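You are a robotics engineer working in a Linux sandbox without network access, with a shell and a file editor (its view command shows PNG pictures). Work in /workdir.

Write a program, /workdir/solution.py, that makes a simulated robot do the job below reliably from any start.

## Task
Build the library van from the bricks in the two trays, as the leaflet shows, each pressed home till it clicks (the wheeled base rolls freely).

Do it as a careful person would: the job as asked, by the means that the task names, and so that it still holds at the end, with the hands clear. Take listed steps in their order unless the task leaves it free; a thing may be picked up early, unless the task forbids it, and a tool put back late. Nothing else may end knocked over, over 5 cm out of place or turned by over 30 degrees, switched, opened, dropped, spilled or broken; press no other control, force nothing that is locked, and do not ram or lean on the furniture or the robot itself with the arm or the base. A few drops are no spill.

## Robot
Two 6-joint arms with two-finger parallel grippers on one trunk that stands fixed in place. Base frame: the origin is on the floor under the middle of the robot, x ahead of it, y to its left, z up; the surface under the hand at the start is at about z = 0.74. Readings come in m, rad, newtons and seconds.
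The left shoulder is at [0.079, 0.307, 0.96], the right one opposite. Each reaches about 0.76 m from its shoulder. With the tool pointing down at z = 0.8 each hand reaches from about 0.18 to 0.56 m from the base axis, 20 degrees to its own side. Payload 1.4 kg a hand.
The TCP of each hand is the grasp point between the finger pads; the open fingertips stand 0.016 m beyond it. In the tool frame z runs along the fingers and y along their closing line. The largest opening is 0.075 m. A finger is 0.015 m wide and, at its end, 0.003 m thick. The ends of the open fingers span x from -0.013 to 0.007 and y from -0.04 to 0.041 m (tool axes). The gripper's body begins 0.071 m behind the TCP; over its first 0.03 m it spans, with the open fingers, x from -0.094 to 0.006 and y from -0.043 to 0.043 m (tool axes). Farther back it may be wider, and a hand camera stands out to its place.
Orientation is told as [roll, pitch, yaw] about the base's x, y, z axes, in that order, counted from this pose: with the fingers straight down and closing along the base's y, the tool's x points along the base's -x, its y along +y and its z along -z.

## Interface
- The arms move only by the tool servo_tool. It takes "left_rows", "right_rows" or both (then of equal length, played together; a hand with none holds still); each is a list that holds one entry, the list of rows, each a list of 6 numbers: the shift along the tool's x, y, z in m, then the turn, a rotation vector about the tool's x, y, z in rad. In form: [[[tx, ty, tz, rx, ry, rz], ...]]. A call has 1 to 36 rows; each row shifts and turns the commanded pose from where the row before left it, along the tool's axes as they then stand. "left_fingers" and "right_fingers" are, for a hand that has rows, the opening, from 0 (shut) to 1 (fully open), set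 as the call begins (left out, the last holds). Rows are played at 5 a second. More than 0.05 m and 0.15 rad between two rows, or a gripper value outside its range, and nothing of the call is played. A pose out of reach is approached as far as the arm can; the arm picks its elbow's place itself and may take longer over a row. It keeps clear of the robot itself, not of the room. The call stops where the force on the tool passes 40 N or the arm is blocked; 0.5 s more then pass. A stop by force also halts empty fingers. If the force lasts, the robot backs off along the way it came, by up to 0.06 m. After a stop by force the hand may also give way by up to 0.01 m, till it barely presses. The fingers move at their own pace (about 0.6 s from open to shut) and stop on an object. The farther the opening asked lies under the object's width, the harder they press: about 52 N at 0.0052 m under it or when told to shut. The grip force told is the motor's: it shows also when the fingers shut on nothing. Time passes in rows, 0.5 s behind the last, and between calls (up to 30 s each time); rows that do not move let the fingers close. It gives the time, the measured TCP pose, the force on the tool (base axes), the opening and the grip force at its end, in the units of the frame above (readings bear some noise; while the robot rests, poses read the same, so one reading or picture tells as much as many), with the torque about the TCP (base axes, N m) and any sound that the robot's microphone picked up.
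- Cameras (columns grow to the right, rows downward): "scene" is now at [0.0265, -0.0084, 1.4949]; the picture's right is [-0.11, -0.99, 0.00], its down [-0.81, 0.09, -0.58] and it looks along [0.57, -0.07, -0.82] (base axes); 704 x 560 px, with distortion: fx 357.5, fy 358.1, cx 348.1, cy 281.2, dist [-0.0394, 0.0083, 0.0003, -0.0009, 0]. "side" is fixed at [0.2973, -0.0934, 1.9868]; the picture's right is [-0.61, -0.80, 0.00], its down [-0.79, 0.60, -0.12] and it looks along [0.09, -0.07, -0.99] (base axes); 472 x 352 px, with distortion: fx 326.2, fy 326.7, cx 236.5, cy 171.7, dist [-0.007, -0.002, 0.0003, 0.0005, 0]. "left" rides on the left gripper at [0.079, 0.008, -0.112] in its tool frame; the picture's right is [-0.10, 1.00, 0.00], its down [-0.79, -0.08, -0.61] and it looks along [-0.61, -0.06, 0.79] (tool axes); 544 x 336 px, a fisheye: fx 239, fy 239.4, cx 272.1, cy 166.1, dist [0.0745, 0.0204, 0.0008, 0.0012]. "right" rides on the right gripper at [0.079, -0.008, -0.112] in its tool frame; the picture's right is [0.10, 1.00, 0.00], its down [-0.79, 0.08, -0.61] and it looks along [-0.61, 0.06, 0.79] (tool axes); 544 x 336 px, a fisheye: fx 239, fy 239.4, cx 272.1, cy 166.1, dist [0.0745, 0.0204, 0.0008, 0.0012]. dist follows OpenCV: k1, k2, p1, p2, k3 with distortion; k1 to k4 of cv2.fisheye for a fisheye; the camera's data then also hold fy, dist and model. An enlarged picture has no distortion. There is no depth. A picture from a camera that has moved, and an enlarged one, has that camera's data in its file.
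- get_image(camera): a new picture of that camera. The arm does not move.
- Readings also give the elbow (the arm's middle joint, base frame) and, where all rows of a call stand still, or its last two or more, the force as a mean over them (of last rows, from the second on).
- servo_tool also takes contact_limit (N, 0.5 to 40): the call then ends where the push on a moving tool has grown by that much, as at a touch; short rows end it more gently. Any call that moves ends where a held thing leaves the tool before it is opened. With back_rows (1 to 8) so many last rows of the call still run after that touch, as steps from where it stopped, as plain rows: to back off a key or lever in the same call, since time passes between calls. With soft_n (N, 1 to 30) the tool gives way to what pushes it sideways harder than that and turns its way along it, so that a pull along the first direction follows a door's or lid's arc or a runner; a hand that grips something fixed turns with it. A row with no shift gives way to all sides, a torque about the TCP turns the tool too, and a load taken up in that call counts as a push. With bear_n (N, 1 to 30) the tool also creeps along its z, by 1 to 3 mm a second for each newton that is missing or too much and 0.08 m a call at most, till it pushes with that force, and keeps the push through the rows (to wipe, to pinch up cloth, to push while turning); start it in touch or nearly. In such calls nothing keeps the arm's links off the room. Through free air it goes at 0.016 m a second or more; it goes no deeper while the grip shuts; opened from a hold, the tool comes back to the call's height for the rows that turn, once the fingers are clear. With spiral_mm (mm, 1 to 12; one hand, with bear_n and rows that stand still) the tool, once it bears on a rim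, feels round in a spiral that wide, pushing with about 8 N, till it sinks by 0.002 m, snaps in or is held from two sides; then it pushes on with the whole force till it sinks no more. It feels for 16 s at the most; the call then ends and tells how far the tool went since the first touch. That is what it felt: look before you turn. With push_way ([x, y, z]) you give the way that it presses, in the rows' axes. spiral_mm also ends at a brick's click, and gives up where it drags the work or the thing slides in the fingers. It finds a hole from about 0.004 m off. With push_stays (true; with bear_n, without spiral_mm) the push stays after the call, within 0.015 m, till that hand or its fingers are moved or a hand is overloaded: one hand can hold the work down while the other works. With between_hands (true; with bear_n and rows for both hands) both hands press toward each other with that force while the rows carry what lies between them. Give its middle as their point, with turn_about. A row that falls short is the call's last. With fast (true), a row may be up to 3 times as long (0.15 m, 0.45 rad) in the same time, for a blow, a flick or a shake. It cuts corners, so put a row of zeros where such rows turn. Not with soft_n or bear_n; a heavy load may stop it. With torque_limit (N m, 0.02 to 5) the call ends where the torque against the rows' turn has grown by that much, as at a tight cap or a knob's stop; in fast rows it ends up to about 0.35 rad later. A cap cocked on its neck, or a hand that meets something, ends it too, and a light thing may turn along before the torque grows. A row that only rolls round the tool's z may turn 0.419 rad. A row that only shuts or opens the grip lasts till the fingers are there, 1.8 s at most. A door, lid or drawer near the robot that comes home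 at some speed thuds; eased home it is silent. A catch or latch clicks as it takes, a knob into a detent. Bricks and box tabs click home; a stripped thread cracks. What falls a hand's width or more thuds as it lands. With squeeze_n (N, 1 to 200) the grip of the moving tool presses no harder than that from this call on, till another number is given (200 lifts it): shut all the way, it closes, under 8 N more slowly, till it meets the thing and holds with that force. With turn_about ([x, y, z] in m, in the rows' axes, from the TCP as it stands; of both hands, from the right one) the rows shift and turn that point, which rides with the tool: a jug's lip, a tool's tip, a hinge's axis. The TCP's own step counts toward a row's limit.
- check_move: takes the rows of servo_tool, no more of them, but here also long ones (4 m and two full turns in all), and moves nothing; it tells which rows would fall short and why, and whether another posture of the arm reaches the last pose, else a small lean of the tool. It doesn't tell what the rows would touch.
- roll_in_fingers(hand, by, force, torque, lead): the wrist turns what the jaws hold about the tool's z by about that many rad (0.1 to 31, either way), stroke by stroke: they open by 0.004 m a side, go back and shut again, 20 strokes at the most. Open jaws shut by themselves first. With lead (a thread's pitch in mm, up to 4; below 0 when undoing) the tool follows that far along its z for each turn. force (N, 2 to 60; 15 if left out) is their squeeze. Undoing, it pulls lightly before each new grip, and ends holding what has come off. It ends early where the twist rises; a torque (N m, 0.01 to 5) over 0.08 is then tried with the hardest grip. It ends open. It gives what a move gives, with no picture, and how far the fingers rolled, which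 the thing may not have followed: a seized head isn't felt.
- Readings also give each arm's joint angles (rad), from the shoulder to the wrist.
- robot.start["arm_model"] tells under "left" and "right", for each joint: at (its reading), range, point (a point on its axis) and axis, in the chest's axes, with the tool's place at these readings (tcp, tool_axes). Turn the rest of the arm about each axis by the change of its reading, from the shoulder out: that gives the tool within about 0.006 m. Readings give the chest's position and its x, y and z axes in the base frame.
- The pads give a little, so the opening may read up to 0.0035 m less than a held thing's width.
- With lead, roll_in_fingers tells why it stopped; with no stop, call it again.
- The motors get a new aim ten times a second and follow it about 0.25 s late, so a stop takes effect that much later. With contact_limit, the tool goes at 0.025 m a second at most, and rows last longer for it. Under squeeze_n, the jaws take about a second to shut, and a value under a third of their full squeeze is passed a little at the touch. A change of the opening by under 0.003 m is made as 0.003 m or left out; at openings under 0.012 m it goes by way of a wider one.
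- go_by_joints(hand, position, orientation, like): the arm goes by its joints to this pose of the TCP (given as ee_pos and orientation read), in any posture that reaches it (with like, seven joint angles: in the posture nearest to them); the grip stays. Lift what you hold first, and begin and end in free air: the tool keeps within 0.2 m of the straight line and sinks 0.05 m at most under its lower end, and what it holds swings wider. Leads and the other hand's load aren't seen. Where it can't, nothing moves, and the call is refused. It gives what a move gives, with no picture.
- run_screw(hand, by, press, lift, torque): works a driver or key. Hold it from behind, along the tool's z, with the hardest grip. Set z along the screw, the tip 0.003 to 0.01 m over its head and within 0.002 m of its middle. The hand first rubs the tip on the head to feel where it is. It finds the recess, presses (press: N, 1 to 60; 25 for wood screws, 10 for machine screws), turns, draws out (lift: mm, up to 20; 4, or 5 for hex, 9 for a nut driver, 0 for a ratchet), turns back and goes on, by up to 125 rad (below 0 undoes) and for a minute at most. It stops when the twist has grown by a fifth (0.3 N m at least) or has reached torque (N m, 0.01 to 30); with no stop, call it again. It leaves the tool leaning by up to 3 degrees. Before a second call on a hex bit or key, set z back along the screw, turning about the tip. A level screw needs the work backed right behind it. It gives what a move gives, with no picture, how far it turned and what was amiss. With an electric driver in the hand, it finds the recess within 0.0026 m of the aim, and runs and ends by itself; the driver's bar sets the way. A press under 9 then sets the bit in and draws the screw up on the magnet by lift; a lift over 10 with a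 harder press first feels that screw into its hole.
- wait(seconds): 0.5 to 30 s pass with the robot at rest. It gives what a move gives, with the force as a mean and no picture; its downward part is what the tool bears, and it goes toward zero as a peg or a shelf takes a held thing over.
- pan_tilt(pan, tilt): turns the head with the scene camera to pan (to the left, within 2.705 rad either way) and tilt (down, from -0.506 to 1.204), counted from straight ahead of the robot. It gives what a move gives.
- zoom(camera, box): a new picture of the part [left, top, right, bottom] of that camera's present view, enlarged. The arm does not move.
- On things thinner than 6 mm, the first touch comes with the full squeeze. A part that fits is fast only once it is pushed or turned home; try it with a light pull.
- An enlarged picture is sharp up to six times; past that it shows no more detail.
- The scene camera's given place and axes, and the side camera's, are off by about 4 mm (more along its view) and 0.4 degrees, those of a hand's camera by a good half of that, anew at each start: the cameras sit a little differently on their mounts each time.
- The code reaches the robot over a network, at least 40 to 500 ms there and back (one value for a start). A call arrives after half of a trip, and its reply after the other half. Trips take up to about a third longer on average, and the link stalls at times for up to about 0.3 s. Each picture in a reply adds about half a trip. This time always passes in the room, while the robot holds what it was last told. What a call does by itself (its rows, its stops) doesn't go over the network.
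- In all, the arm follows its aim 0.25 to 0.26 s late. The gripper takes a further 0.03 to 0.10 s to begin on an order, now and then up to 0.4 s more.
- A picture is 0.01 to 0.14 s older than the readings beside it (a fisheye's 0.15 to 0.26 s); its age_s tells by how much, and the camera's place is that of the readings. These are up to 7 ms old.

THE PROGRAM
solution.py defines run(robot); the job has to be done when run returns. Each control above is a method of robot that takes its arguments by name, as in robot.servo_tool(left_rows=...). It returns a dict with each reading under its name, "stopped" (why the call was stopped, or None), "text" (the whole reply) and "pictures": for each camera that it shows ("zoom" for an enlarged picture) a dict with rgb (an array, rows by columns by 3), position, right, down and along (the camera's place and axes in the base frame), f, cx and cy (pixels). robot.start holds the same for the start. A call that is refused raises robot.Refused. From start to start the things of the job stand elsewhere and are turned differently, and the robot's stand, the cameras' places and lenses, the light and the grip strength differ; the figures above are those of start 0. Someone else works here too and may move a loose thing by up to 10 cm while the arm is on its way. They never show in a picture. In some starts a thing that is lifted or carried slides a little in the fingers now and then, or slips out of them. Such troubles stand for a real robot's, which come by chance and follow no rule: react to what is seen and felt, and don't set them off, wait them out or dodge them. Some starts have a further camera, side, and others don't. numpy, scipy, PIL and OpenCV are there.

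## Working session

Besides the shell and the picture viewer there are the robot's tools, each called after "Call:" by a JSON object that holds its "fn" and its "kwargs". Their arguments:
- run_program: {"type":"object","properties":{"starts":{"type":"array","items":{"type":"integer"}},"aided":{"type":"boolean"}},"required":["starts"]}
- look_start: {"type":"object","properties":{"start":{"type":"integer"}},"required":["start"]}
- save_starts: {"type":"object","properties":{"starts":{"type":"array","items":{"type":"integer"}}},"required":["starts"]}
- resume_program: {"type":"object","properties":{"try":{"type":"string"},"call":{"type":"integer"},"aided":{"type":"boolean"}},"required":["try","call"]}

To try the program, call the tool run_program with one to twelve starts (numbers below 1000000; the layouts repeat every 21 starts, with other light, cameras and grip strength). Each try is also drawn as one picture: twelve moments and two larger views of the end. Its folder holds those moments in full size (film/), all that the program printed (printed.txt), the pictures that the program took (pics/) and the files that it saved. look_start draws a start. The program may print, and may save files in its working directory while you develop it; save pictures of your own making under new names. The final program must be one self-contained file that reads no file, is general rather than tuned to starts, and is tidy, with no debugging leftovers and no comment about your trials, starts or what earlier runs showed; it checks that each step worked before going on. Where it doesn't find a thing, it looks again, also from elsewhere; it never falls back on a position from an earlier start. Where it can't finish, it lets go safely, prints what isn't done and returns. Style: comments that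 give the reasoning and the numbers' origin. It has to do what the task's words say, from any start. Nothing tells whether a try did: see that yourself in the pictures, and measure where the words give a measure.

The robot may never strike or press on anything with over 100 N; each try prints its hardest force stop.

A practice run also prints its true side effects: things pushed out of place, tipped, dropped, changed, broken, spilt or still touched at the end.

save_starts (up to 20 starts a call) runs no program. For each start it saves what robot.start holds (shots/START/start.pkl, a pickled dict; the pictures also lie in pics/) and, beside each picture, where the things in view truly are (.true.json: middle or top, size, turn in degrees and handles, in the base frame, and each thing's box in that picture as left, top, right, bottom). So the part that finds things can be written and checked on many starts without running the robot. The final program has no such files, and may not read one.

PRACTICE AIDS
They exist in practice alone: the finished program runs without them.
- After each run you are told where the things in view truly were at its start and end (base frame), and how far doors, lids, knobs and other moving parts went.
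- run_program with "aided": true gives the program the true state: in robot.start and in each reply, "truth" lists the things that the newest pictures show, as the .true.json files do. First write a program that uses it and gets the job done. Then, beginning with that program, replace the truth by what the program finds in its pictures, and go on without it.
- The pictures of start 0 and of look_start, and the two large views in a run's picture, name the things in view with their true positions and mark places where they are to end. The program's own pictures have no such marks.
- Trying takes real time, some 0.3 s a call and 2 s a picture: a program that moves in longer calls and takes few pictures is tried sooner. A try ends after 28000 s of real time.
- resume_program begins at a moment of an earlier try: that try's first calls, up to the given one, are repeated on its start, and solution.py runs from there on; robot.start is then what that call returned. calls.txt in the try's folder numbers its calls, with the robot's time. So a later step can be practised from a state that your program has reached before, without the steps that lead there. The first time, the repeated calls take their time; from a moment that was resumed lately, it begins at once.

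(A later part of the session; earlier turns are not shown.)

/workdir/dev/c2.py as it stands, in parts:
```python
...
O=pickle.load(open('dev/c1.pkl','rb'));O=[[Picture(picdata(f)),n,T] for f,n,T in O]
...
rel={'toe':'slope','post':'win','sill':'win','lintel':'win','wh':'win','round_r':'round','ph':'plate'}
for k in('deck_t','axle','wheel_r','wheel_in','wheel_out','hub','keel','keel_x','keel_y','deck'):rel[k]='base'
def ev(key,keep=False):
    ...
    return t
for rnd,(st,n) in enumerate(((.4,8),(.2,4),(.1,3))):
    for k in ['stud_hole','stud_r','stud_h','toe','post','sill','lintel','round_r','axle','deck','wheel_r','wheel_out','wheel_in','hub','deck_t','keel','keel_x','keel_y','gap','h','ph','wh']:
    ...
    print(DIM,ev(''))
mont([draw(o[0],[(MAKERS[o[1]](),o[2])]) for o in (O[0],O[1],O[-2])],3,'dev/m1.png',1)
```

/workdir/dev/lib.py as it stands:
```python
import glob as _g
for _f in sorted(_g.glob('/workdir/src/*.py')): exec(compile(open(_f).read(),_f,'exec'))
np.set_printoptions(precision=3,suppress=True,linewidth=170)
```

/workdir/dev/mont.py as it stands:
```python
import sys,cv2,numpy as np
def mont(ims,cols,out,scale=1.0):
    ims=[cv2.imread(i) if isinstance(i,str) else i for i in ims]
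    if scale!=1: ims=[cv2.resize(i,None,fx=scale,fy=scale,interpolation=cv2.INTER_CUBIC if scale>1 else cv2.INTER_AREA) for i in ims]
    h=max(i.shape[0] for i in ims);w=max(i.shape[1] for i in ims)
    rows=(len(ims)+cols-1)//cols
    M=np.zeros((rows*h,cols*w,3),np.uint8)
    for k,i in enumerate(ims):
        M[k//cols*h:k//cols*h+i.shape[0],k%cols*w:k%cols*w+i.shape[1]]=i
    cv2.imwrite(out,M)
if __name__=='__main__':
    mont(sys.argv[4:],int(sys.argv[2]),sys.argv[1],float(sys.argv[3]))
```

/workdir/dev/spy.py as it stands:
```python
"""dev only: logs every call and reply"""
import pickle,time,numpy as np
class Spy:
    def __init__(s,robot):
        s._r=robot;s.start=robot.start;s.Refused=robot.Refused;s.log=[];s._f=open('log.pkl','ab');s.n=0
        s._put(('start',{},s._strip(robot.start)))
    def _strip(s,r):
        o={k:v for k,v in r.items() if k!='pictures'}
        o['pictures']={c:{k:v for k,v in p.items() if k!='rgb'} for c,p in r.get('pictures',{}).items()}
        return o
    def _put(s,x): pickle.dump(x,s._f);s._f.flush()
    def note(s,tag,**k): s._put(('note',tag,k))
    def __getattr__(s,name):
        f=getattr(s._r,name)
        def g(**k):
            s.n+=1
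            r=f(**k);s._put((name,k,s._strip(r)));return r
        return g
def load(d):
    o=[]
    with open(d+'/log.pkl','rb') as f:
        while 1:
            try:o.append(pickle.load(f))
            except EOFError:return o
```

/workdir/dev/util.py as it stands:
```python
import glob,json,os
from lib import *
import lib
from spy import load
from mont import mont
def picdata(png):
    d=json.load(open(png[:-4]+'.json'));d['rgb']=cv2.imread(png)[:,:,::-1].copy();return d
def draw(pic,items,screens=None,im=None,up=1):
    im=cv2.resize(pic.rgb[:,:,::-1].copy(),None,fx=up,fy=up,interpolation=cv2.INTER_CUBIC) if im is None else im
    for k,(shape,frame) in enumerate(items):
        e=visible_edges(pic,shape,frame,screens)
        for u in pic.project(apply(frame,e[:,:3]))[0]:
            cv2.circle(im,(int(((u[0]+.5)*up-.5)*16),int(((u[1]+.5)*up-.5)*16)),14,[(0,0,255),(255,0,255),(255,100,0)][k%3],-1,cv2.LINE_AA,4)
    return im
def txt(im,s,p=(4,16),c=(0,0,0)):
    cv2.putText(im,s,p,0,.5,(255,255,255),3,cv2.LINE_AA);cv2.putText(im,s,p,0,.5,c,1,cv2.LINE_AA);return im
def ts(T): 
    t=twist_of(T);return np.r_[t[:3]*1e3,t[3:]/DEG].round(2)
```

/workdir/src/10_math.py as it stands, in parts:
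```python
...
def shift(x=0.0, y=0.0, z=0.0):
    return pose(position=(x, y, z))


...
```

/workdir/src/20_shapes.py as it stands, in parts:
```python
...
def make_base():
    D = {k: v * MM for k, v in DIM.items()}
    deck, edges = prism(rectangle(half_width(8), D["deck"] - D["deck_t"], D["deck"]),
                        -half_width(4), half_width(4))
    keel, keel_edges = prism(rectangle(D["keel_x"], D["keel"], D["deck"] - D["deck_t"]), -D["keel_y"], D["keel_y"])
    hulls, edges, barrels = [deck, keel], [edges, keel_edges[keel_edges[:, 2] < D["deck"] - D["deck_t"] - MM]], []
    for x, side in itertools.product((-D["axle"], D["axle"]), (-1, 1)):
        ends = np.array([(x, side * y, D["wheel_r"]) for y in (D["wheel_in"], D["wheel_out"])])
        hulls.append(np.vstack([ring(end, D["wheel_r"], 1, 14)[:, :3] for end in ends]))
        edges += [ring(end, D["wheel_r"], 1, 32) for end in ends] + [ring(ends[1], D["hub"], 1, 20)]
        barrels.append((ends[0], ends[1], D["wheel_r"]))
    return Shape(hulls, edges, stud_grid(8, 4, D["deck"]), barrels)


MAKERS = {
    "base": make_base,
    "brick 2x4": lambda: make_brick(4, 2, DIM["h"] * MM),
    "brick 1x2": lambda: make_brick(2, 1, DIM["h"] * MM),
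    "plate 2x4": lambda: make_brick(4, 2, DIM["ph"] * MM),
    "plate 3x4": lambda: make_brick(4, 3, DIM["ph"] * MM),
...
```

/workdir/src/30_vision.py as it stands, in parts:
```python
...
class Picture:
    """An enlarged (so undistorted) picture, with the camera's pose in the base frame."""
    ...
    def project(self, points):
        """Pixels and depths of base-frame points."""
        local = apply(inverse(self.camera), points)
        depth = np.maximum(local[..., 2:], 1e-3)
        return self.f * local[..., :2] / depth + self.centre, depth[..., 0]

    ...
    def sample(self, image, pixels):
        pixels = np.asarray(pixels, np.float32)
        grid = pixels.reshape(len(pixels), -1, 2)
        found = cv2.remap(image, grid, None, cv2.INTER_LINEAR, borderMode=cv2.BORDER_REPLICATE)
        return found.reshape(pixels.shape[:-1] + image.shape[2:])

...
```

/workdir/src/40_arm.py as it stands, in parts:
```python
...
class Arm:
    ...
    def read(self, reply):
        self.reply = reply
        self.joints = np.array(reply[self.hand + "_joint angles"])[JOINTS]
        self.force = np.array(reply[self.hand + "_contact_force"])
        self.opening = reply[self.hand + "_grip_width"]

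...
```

View /workdir/dev/m1.png

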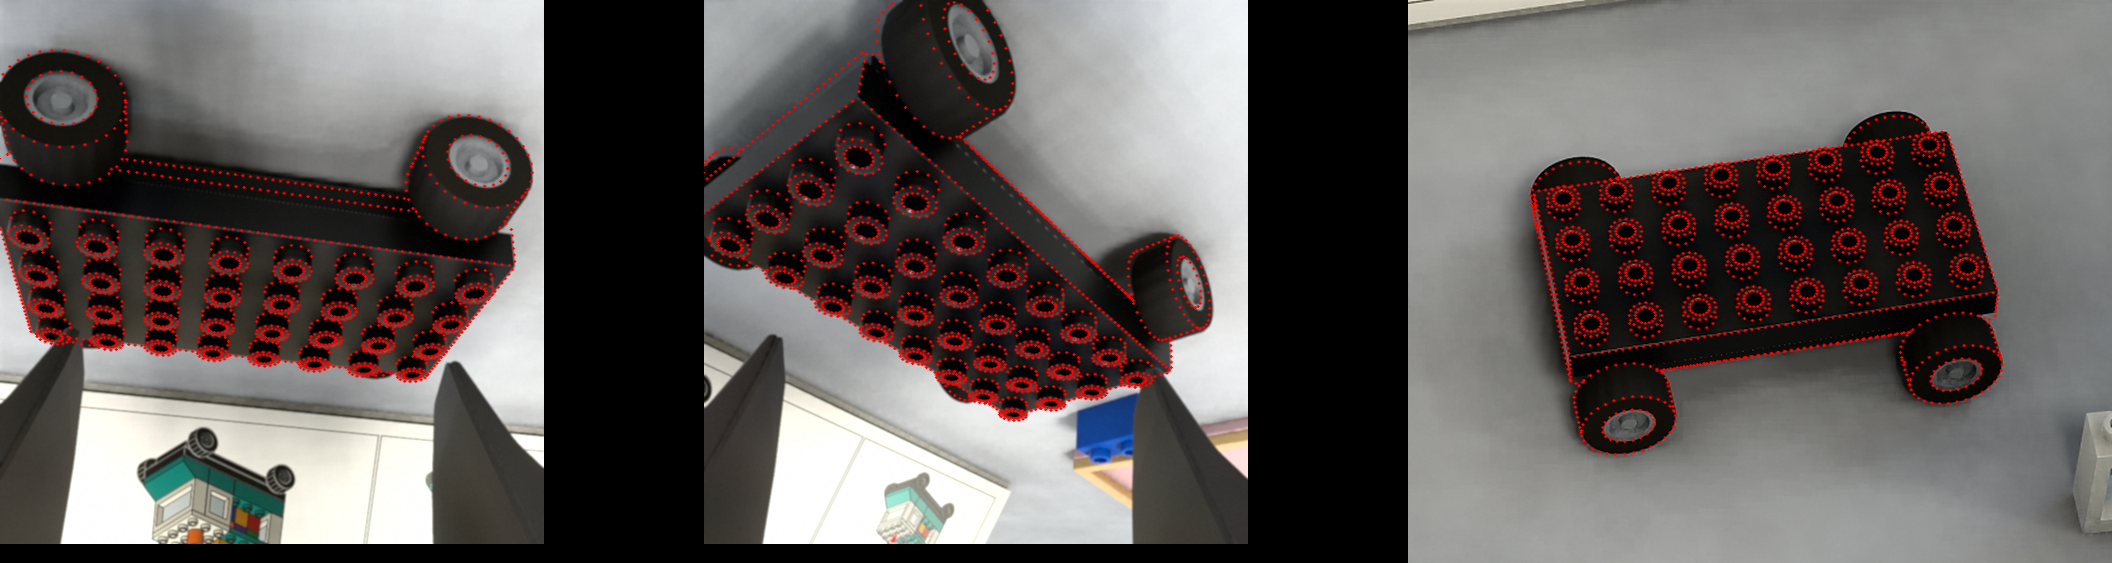

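```bash
cd /workdir; python3 - <<'E'
import re
s=open('src/20_shapes.py').read()
s=re.sub(r"DIM = dict\(.*?wh=38.4\)","""DIM = dict(gap=0.2, stud_r=4.7, stud_hole=2.9, stud_h=4.27, toe=6.6, post=4.8, sill=6.0, lintel=6.0,
           deck=32.2, deck_t=12.8, axle=49.2, axle_z=13.0, wheel_r=13.0, wheel_in=33.0, wheel_out=45.2, hub=7.7,
           round_r=7.8, keel=10.0, keel_x=60.0, keel_y=28.0, h=19.2, ph=6.4, wh=38.4)""",s,flags=re.S)
s=s.replace('(x, side * y, D["wheel_r"])','(x, side * y, D["axle_z"])')
open('src/20_shapes.py','w').write(s)
s=open('dev/c2.py').read()
s=s.replace("'keel_y','deck')","'keel_y','deck','axle_z')")
s=re.sub(r"for k in \['stud_hole'.*\]:","for k in ['wheel_r','axle_z','axle','wheel_out','wheel_in','hub','deck_t','keel','keel_x','keel_y']:",s)
s=s.replace("rel={","O[0][2]=O[0][2]@shift(z=-.0004);O[1][2]=O[1][2]@shift(z=-.0004)\nrel={")
s=s.replace("mont([draw(o[0],[(MAKERS[o[1]](),o[2])]) for o in (O[0],O[1],O[-2])],3,'dev/m1.png',1)","""
for o in O: o[0].rgb=(255*(o[0].rgb/255.)**.5).astype(np.uint8)
mont([draw(o[0],[(MAKERS[o[1]](),o[2])],up=2)[:620] for o in (O[0],O[1])],2,'dev/m1.png',.8)""")
open('dev/c2.py','w').write(s)
E
python3 dev/c2.py
```

```text
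{'gap': 0.2, 'stud_r': 4.7, 'stud_hole': 2.9, 'stud_h': 4.27, 'toe': 6.6, 'post': 4.8, 'sill': 6.0, 'lintel': 6.0, 'deck': 32.2, 'deck_t': 12.8, 'axle': 49.2, 'axle_z': 13.0, 'wheel_r': 13.8, 'wheel_in': 33.0, 'wheel_out': 45.2, 'hub': 7.7, 'round_r': 7.8, 'keel': 10.0, 'keel_x': 62.8, 'keel_y': 24.8, 'h': 19.2, 'ph': 6.4, 'wh': 38.4} 8.915264748945425
{'gap': 0.2, 'stud_r': 4.7, 'stud_hole': 2.9, 'stud_h': 4.27, 'toe': 6.6, 'post': 4.8, 'sill': 6.0, 'lintel': 6.0, 'deck': 32.2, 'deck_t': 12.8, 'axle': 49.2, 'axle_z': 13.0, 'wheel_r': 13.8, 'wheel_in': 32.8, 'wheel_out': 45.4, 'hub': 7.7, 'round_r': 7.8, 'keel': 9.8, 'keel_x': 62.8, 'keel_y': 24.8, 'h': 19.2, 'ph': 6.4, 'wh': 38.4} 8.923621909444401
{'gap': 0.2, 'stud_r': 4.7, 'stud_hole': 2.9, 'stud_h': 4.27, 'toe': 6.6, 'post': 4.8, 'sill': 6.0, 'lintel': 6.0, 'deck': 32.2, 'deck_t': 12.8, 'axle': 49.3, 'axle_z': 13.1, 'wheel_r': 13.7, 'wheel_in': 32.8, 'wheel_out': 45.5, 'hub': 7.8, 'round_r': 7.8, 'keel': 9.7, 'keel_x': 62.7, 'keel_y': 24.8, 'h': 19.2, 'ph': 6.4, 'wh': 38.4} 8.929738918233086
```

View /workdir/dev/m1.png

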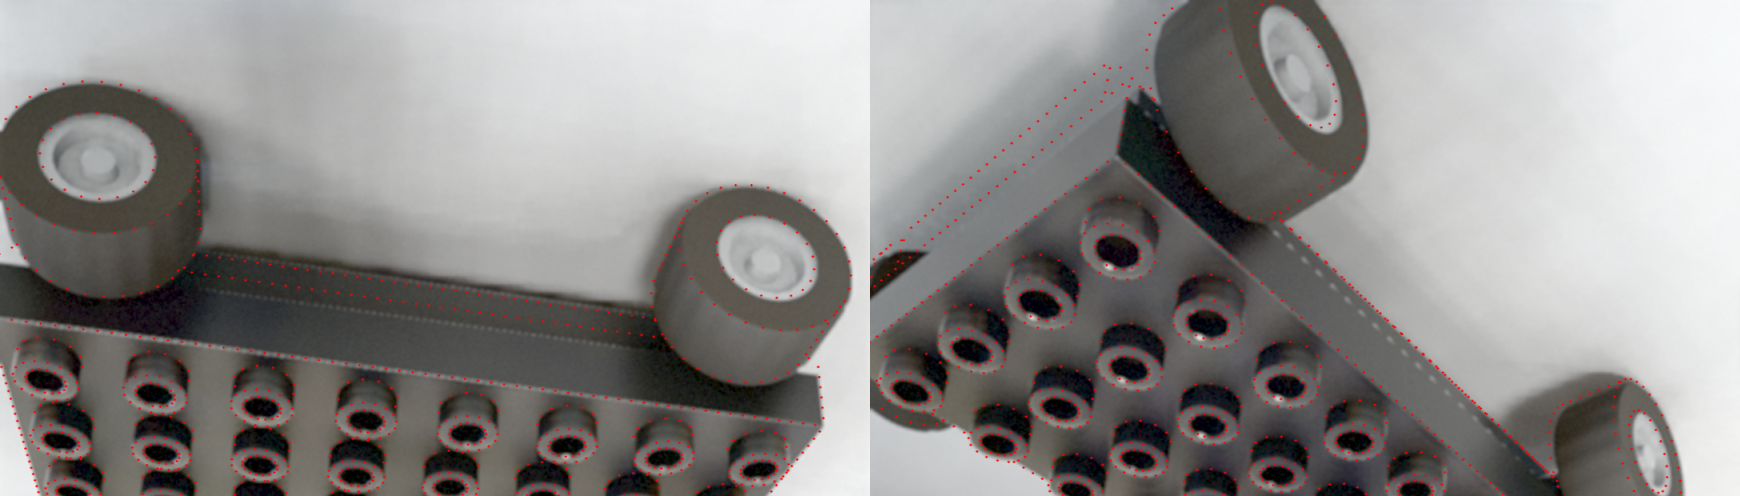

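```bash
cd /workdir; sed -i 's/deck_t=12.8, axle=49.2, axle_z=13.0, wheel_r=13.0/deck_t=8.0, axle=49.2, axle_z=13.2, wheel_r=13.6/; s/keel=10.0, keel_x=60.0, keel_y=28.0/keel=16.0, keel_x=62.0, keel_y=30.0/' src/20_shapes.py; sed -i 's/enumerate(((.4,8),(.2,4),(.1,3)))/enumerate(((.3,6),(.2,4),(.1,3)))/' dev/c2.py;  python3 dev/c2.py | tail -1
```

```text
{'gap': 0.2, 'stud_r': 4.7, 'stud_hole': 2.9, 'stud_h': 4.27, 'toe': 6.6, 'post': 4.8, 'sill': 6.0, 'lintel': 6.0, 'deck': 32.2, 'deck_t': 10.4, 'axle': 49.2, 'axle_z': 13.3, 'wheel_r': 13.7, 'wheel_in': 33.1, 'wheel_out': 45.7, 'hub': 7.7, 'round_r': 7.8, 'keel': 17.0, 'keel_x': 63.4, 'keel_y': 30.1, 'h': 19.2, 'ph': 6.4, 'wh': 38.4} 8.9110243439607
```

View /workdir/dev/m1.png

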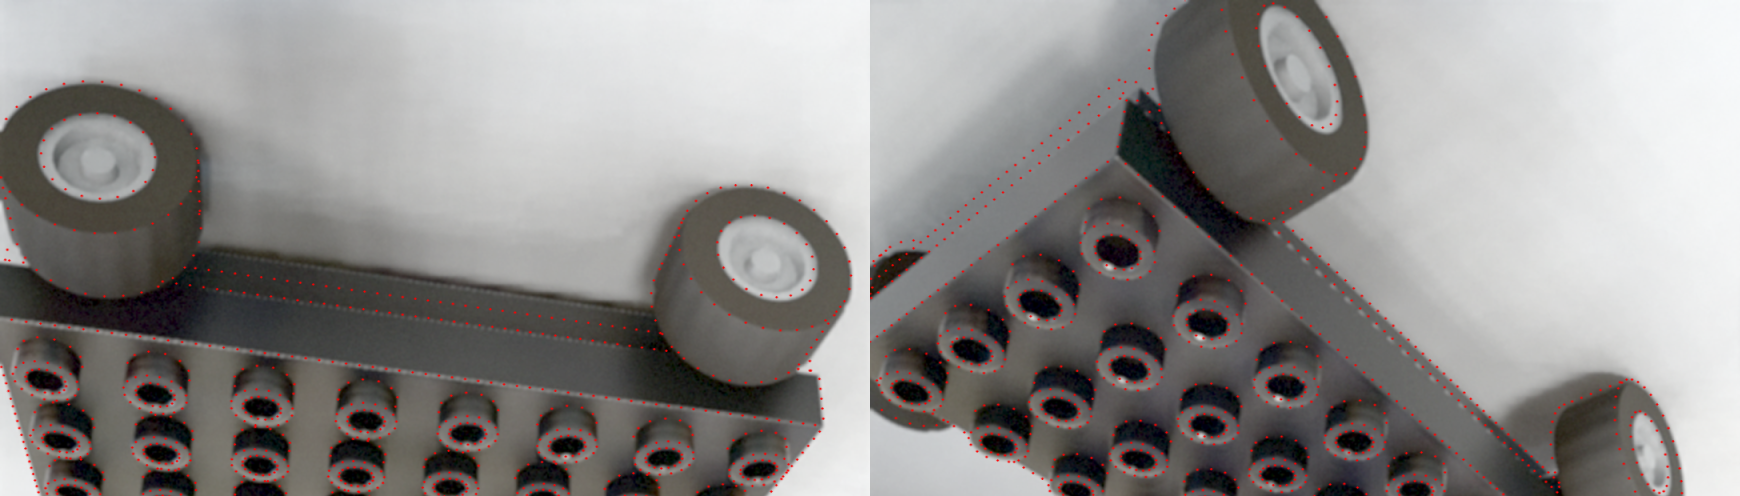

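```bash
cd /workdir; sed -i 's/deck_t=8.0, axle=49.2, axle_z=13.2, wheel_r=13.6/deck_t=9.6, axle=49.2, axle_z=13.3, wheel_r=13.6/; s/keel=16.0, keel_x=62.0, keel_y=30.0/keel=15.5, keel_x=60.0, keel_y=29.5/' src/20_shapes.py; cat > dev/s1.py <<'E'
import sys,time,pickle; sys.path.insert(0,'/workdir/dev')
from util import *
def stitch(tiles,f=1300):
    lows=np.array([(np.array([-t['cx'],-t['cy']]))*f/t['f'] for t in tiles]);highs=lows+[np.array(t['rgb'].shape[1::-1])*f/t['f'] for t in tiles]
    low=lows.min(0);size=np.ceil(highs.max(0)-low).astype(int)
    total=np.zeros((size[1],size[0],3),np.float32);weight=np.zeros((size[1],size[0]),np.float32)
    for t,corner in zip(tiles,lows):
        M=np.c_[np.eye(2)*f/t['f'],corner-low];h,w=t['rgb'].shape[:2]
        ramp=np.minimum.outer(*[np.minimum(np.arange(n),np.arange(n)[::-1]) for n in(h,w)]).astype(np.float32)
        im=cv2.warpAffine(t['rgb'].astype(np.float32),M,tuple(size),flags=cv2.INTER_CUBIC);wt=cv2.warpAffine(ramp,M,tuple(size))
        both=(wt>4)&(weight>4)
        if both.sum()>500:
            g=np.median(total[both]/weight[both,None]/(im[both]+1e-3),0);print(g,end='');im*=g
        total+=im*wt[...,None];weight+=wt
    print()
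    return dict(tiles[0],rgb=(total/(weight[...,None]+1e-6)).clip(0,255).astype(np.uint8),f=f,cx=-low[0],cy=-low[1])
for s in (0,1,3,5,6,8):
    F=sorted(glob.glob(f'runs/005_start{s}/pics/*_zoom.png'))[:8]
    d=stitch([picdata(f) for f in F]);pickle.dump(d,open(f'dev/mosaic{s}.pkl','wb'))
    pic=Picture(d)
    th={}
    for f in glob.glob(f'shots/{s}/pics/*.true.json'):
        for t in json.load(open(f))['things']: th[(t['name'],tuple(t['centre']))]=t
    g=np.array([(x,y,.74) for x in np.arange(.3,.7,.01) for y in np.arange(-.45,.45,.01)])
    c=pic.sample(pic.smooth,pic.project(g)[0]);ch=c/c.sum(1)[:,None]
    grey=np.median(c[np.argsort(ch[:,0])[:len(c)//2]],0);print('grey',grey)
    bal=pic.smooth/grey
    hsv=cv2.cvtColor(bal,cv2.COLOR_RGB2HSV)
    o={}
    for t in th.values():
        u=pic.project(np.array(t['centre']))[0].astype(int);c=np.median(bal[u[1]-4:u[1]+5,u[0]-4:u[0]+5].reshape(-1,3),0)
        o.setdefault(t['name'].split()[0],[]).append('%d/%.2f/%.2f'%tuple(cv2.cvtColor(c[None,None],cv2.COLOR_RGB2HSV)[0,0]))
    print(' '.join(k+':'+','.join(v[:2]) for k,v in o.items()))
    if s in(3,5): cv2.imwrite(f'dev/b{s}.png',(bal[100:850,200:2300,::-1]*150).clip(0,255))
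mont(['dev/b3.png','dev/b5.png'],1,'dev/m1.png',.8)
E
python3 dev/s1.py
```

```text
[1.007 1.007 1.007][1.014 1.014 1.014][1.014 1.014 1.014][1.048 1.049 1.049][1.011 1.011 1.011][1.007 1.008 1.008][1.008 1.009 1.009]
grey [191.718 193.246 191.147]
black:152/0.05/0.09 teal:179/0.69/0.58,176/0.91/0.59 red:3/0.92/0.91 yellow:39/0.94/1.05 blue:217/0.85/0.83 green:144/0.67/0.60 purple:269/0.72/0.66 orange:24/0.89/1.19 white:43/0.08/1.22,40/0.07/1.22
[0.996 0.995 0.995][0.999 0.999 0.999][0.999 0.999 0.999][0.999 0.999 0.999][0.998 0.999 0.999][1. 1. 1.][0.999 0.999 0.999]
grey [177.101 187.038 196.667]
black:213/0.19/0.12 teal:175/0.88/0.66,175/0.80/0.61 red:2/0.93/0.91 yellow:40/0.97/1.04 blue:218/0.84/0.73 green:140/0.82/0.69 purple:268/0.68/0.61 orange:24/0.86/1.16 white:40/0.08/1.14,181/0.07/0.71
[0.984 0.984 0.984][0.999 1.    1.   ][0.999 0.999 0.999][1.003 1.005 1.007][0.999 0.998 0.999][0.994 0.996 0.997][0.996 0.996 0.997]
grey [198.098 197.434 199.478]
black:220/0.23/0.13 teal:176/0.86/0.86,176/0.92/0.79 red:1/0.91/0.90 yellow:40/0.97/1.10 blue:217/0.85/0.77 green:140/0.84/0.66 purple:264/0.60/0.65 orange:25/0.93/1.20 white:59/0.05/1.28,62/0.04/1.28
[0.987 0.985 0.985][1.013 1.017 1.018][1. 1. 1.][1.032 1.038 1.039][1.004 1.004 1.004][0.993 0.996 0.997][0.998 0.999 1.   ]
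grey [230.423 197.359 174.735]
black:19/0.18/0.10 teal:174/0.87/0.69,175/0.93/0.68 red:4/0.93/0.93 yellow:41/0.94/1.05 blue:217/0.88/0.74 green:136/0.78/0.74 purple:273/0.66/0.69 orange:26/0.94/1.07 white:100/0.05/1.03,133/0.06/1.13
[0.996 0.995 0.995][1. 1. 1.][0.999 0.999 1.   ][1.    1.    1.001][1. 1. 1.][1.001 1.001 1.001][1. 1. 1.]
grey [165.357 161.655 160.575]
black:6/0.21/0.08 teal:175/0.91/0.63,174/0.81/0.59 red:3/0.93/0.81 yellow:41/0.97/0.79 blue:226/0.73/0.60 green:139/0.84/0.68 purple:269/0.70/0.54 orange:25/0.96/1.01 white:39/0.09/1.13,31/0.11/1.00
[0.992 0.992 0.991][1. 1. 1.][0.999 0.999 1.   ][1.03  1.031 1.032][1.006 1.004 1.005][0.995 0.995 0.997][0.999 0.998 0.999]
grey [219.403 215.006 210.657]
black:74/0.04/0.11 teal:187/0.45/0.91,177/0.80/0.72 red:3/0.93/0.91 yellow:40/0.95/1.11 blue:217/0.85/0.82 green:137/0.75/0.70 purple:266/0.60/0.76 orange:25/0.89/1.14 white:197/0.03/1.20,40/0.09/1.15[ WARN:0@3.053] global loadsave.cpp:1063 imwrite_ Unsupported depth image for selected encoder is fallbacked to CV_8U.
```

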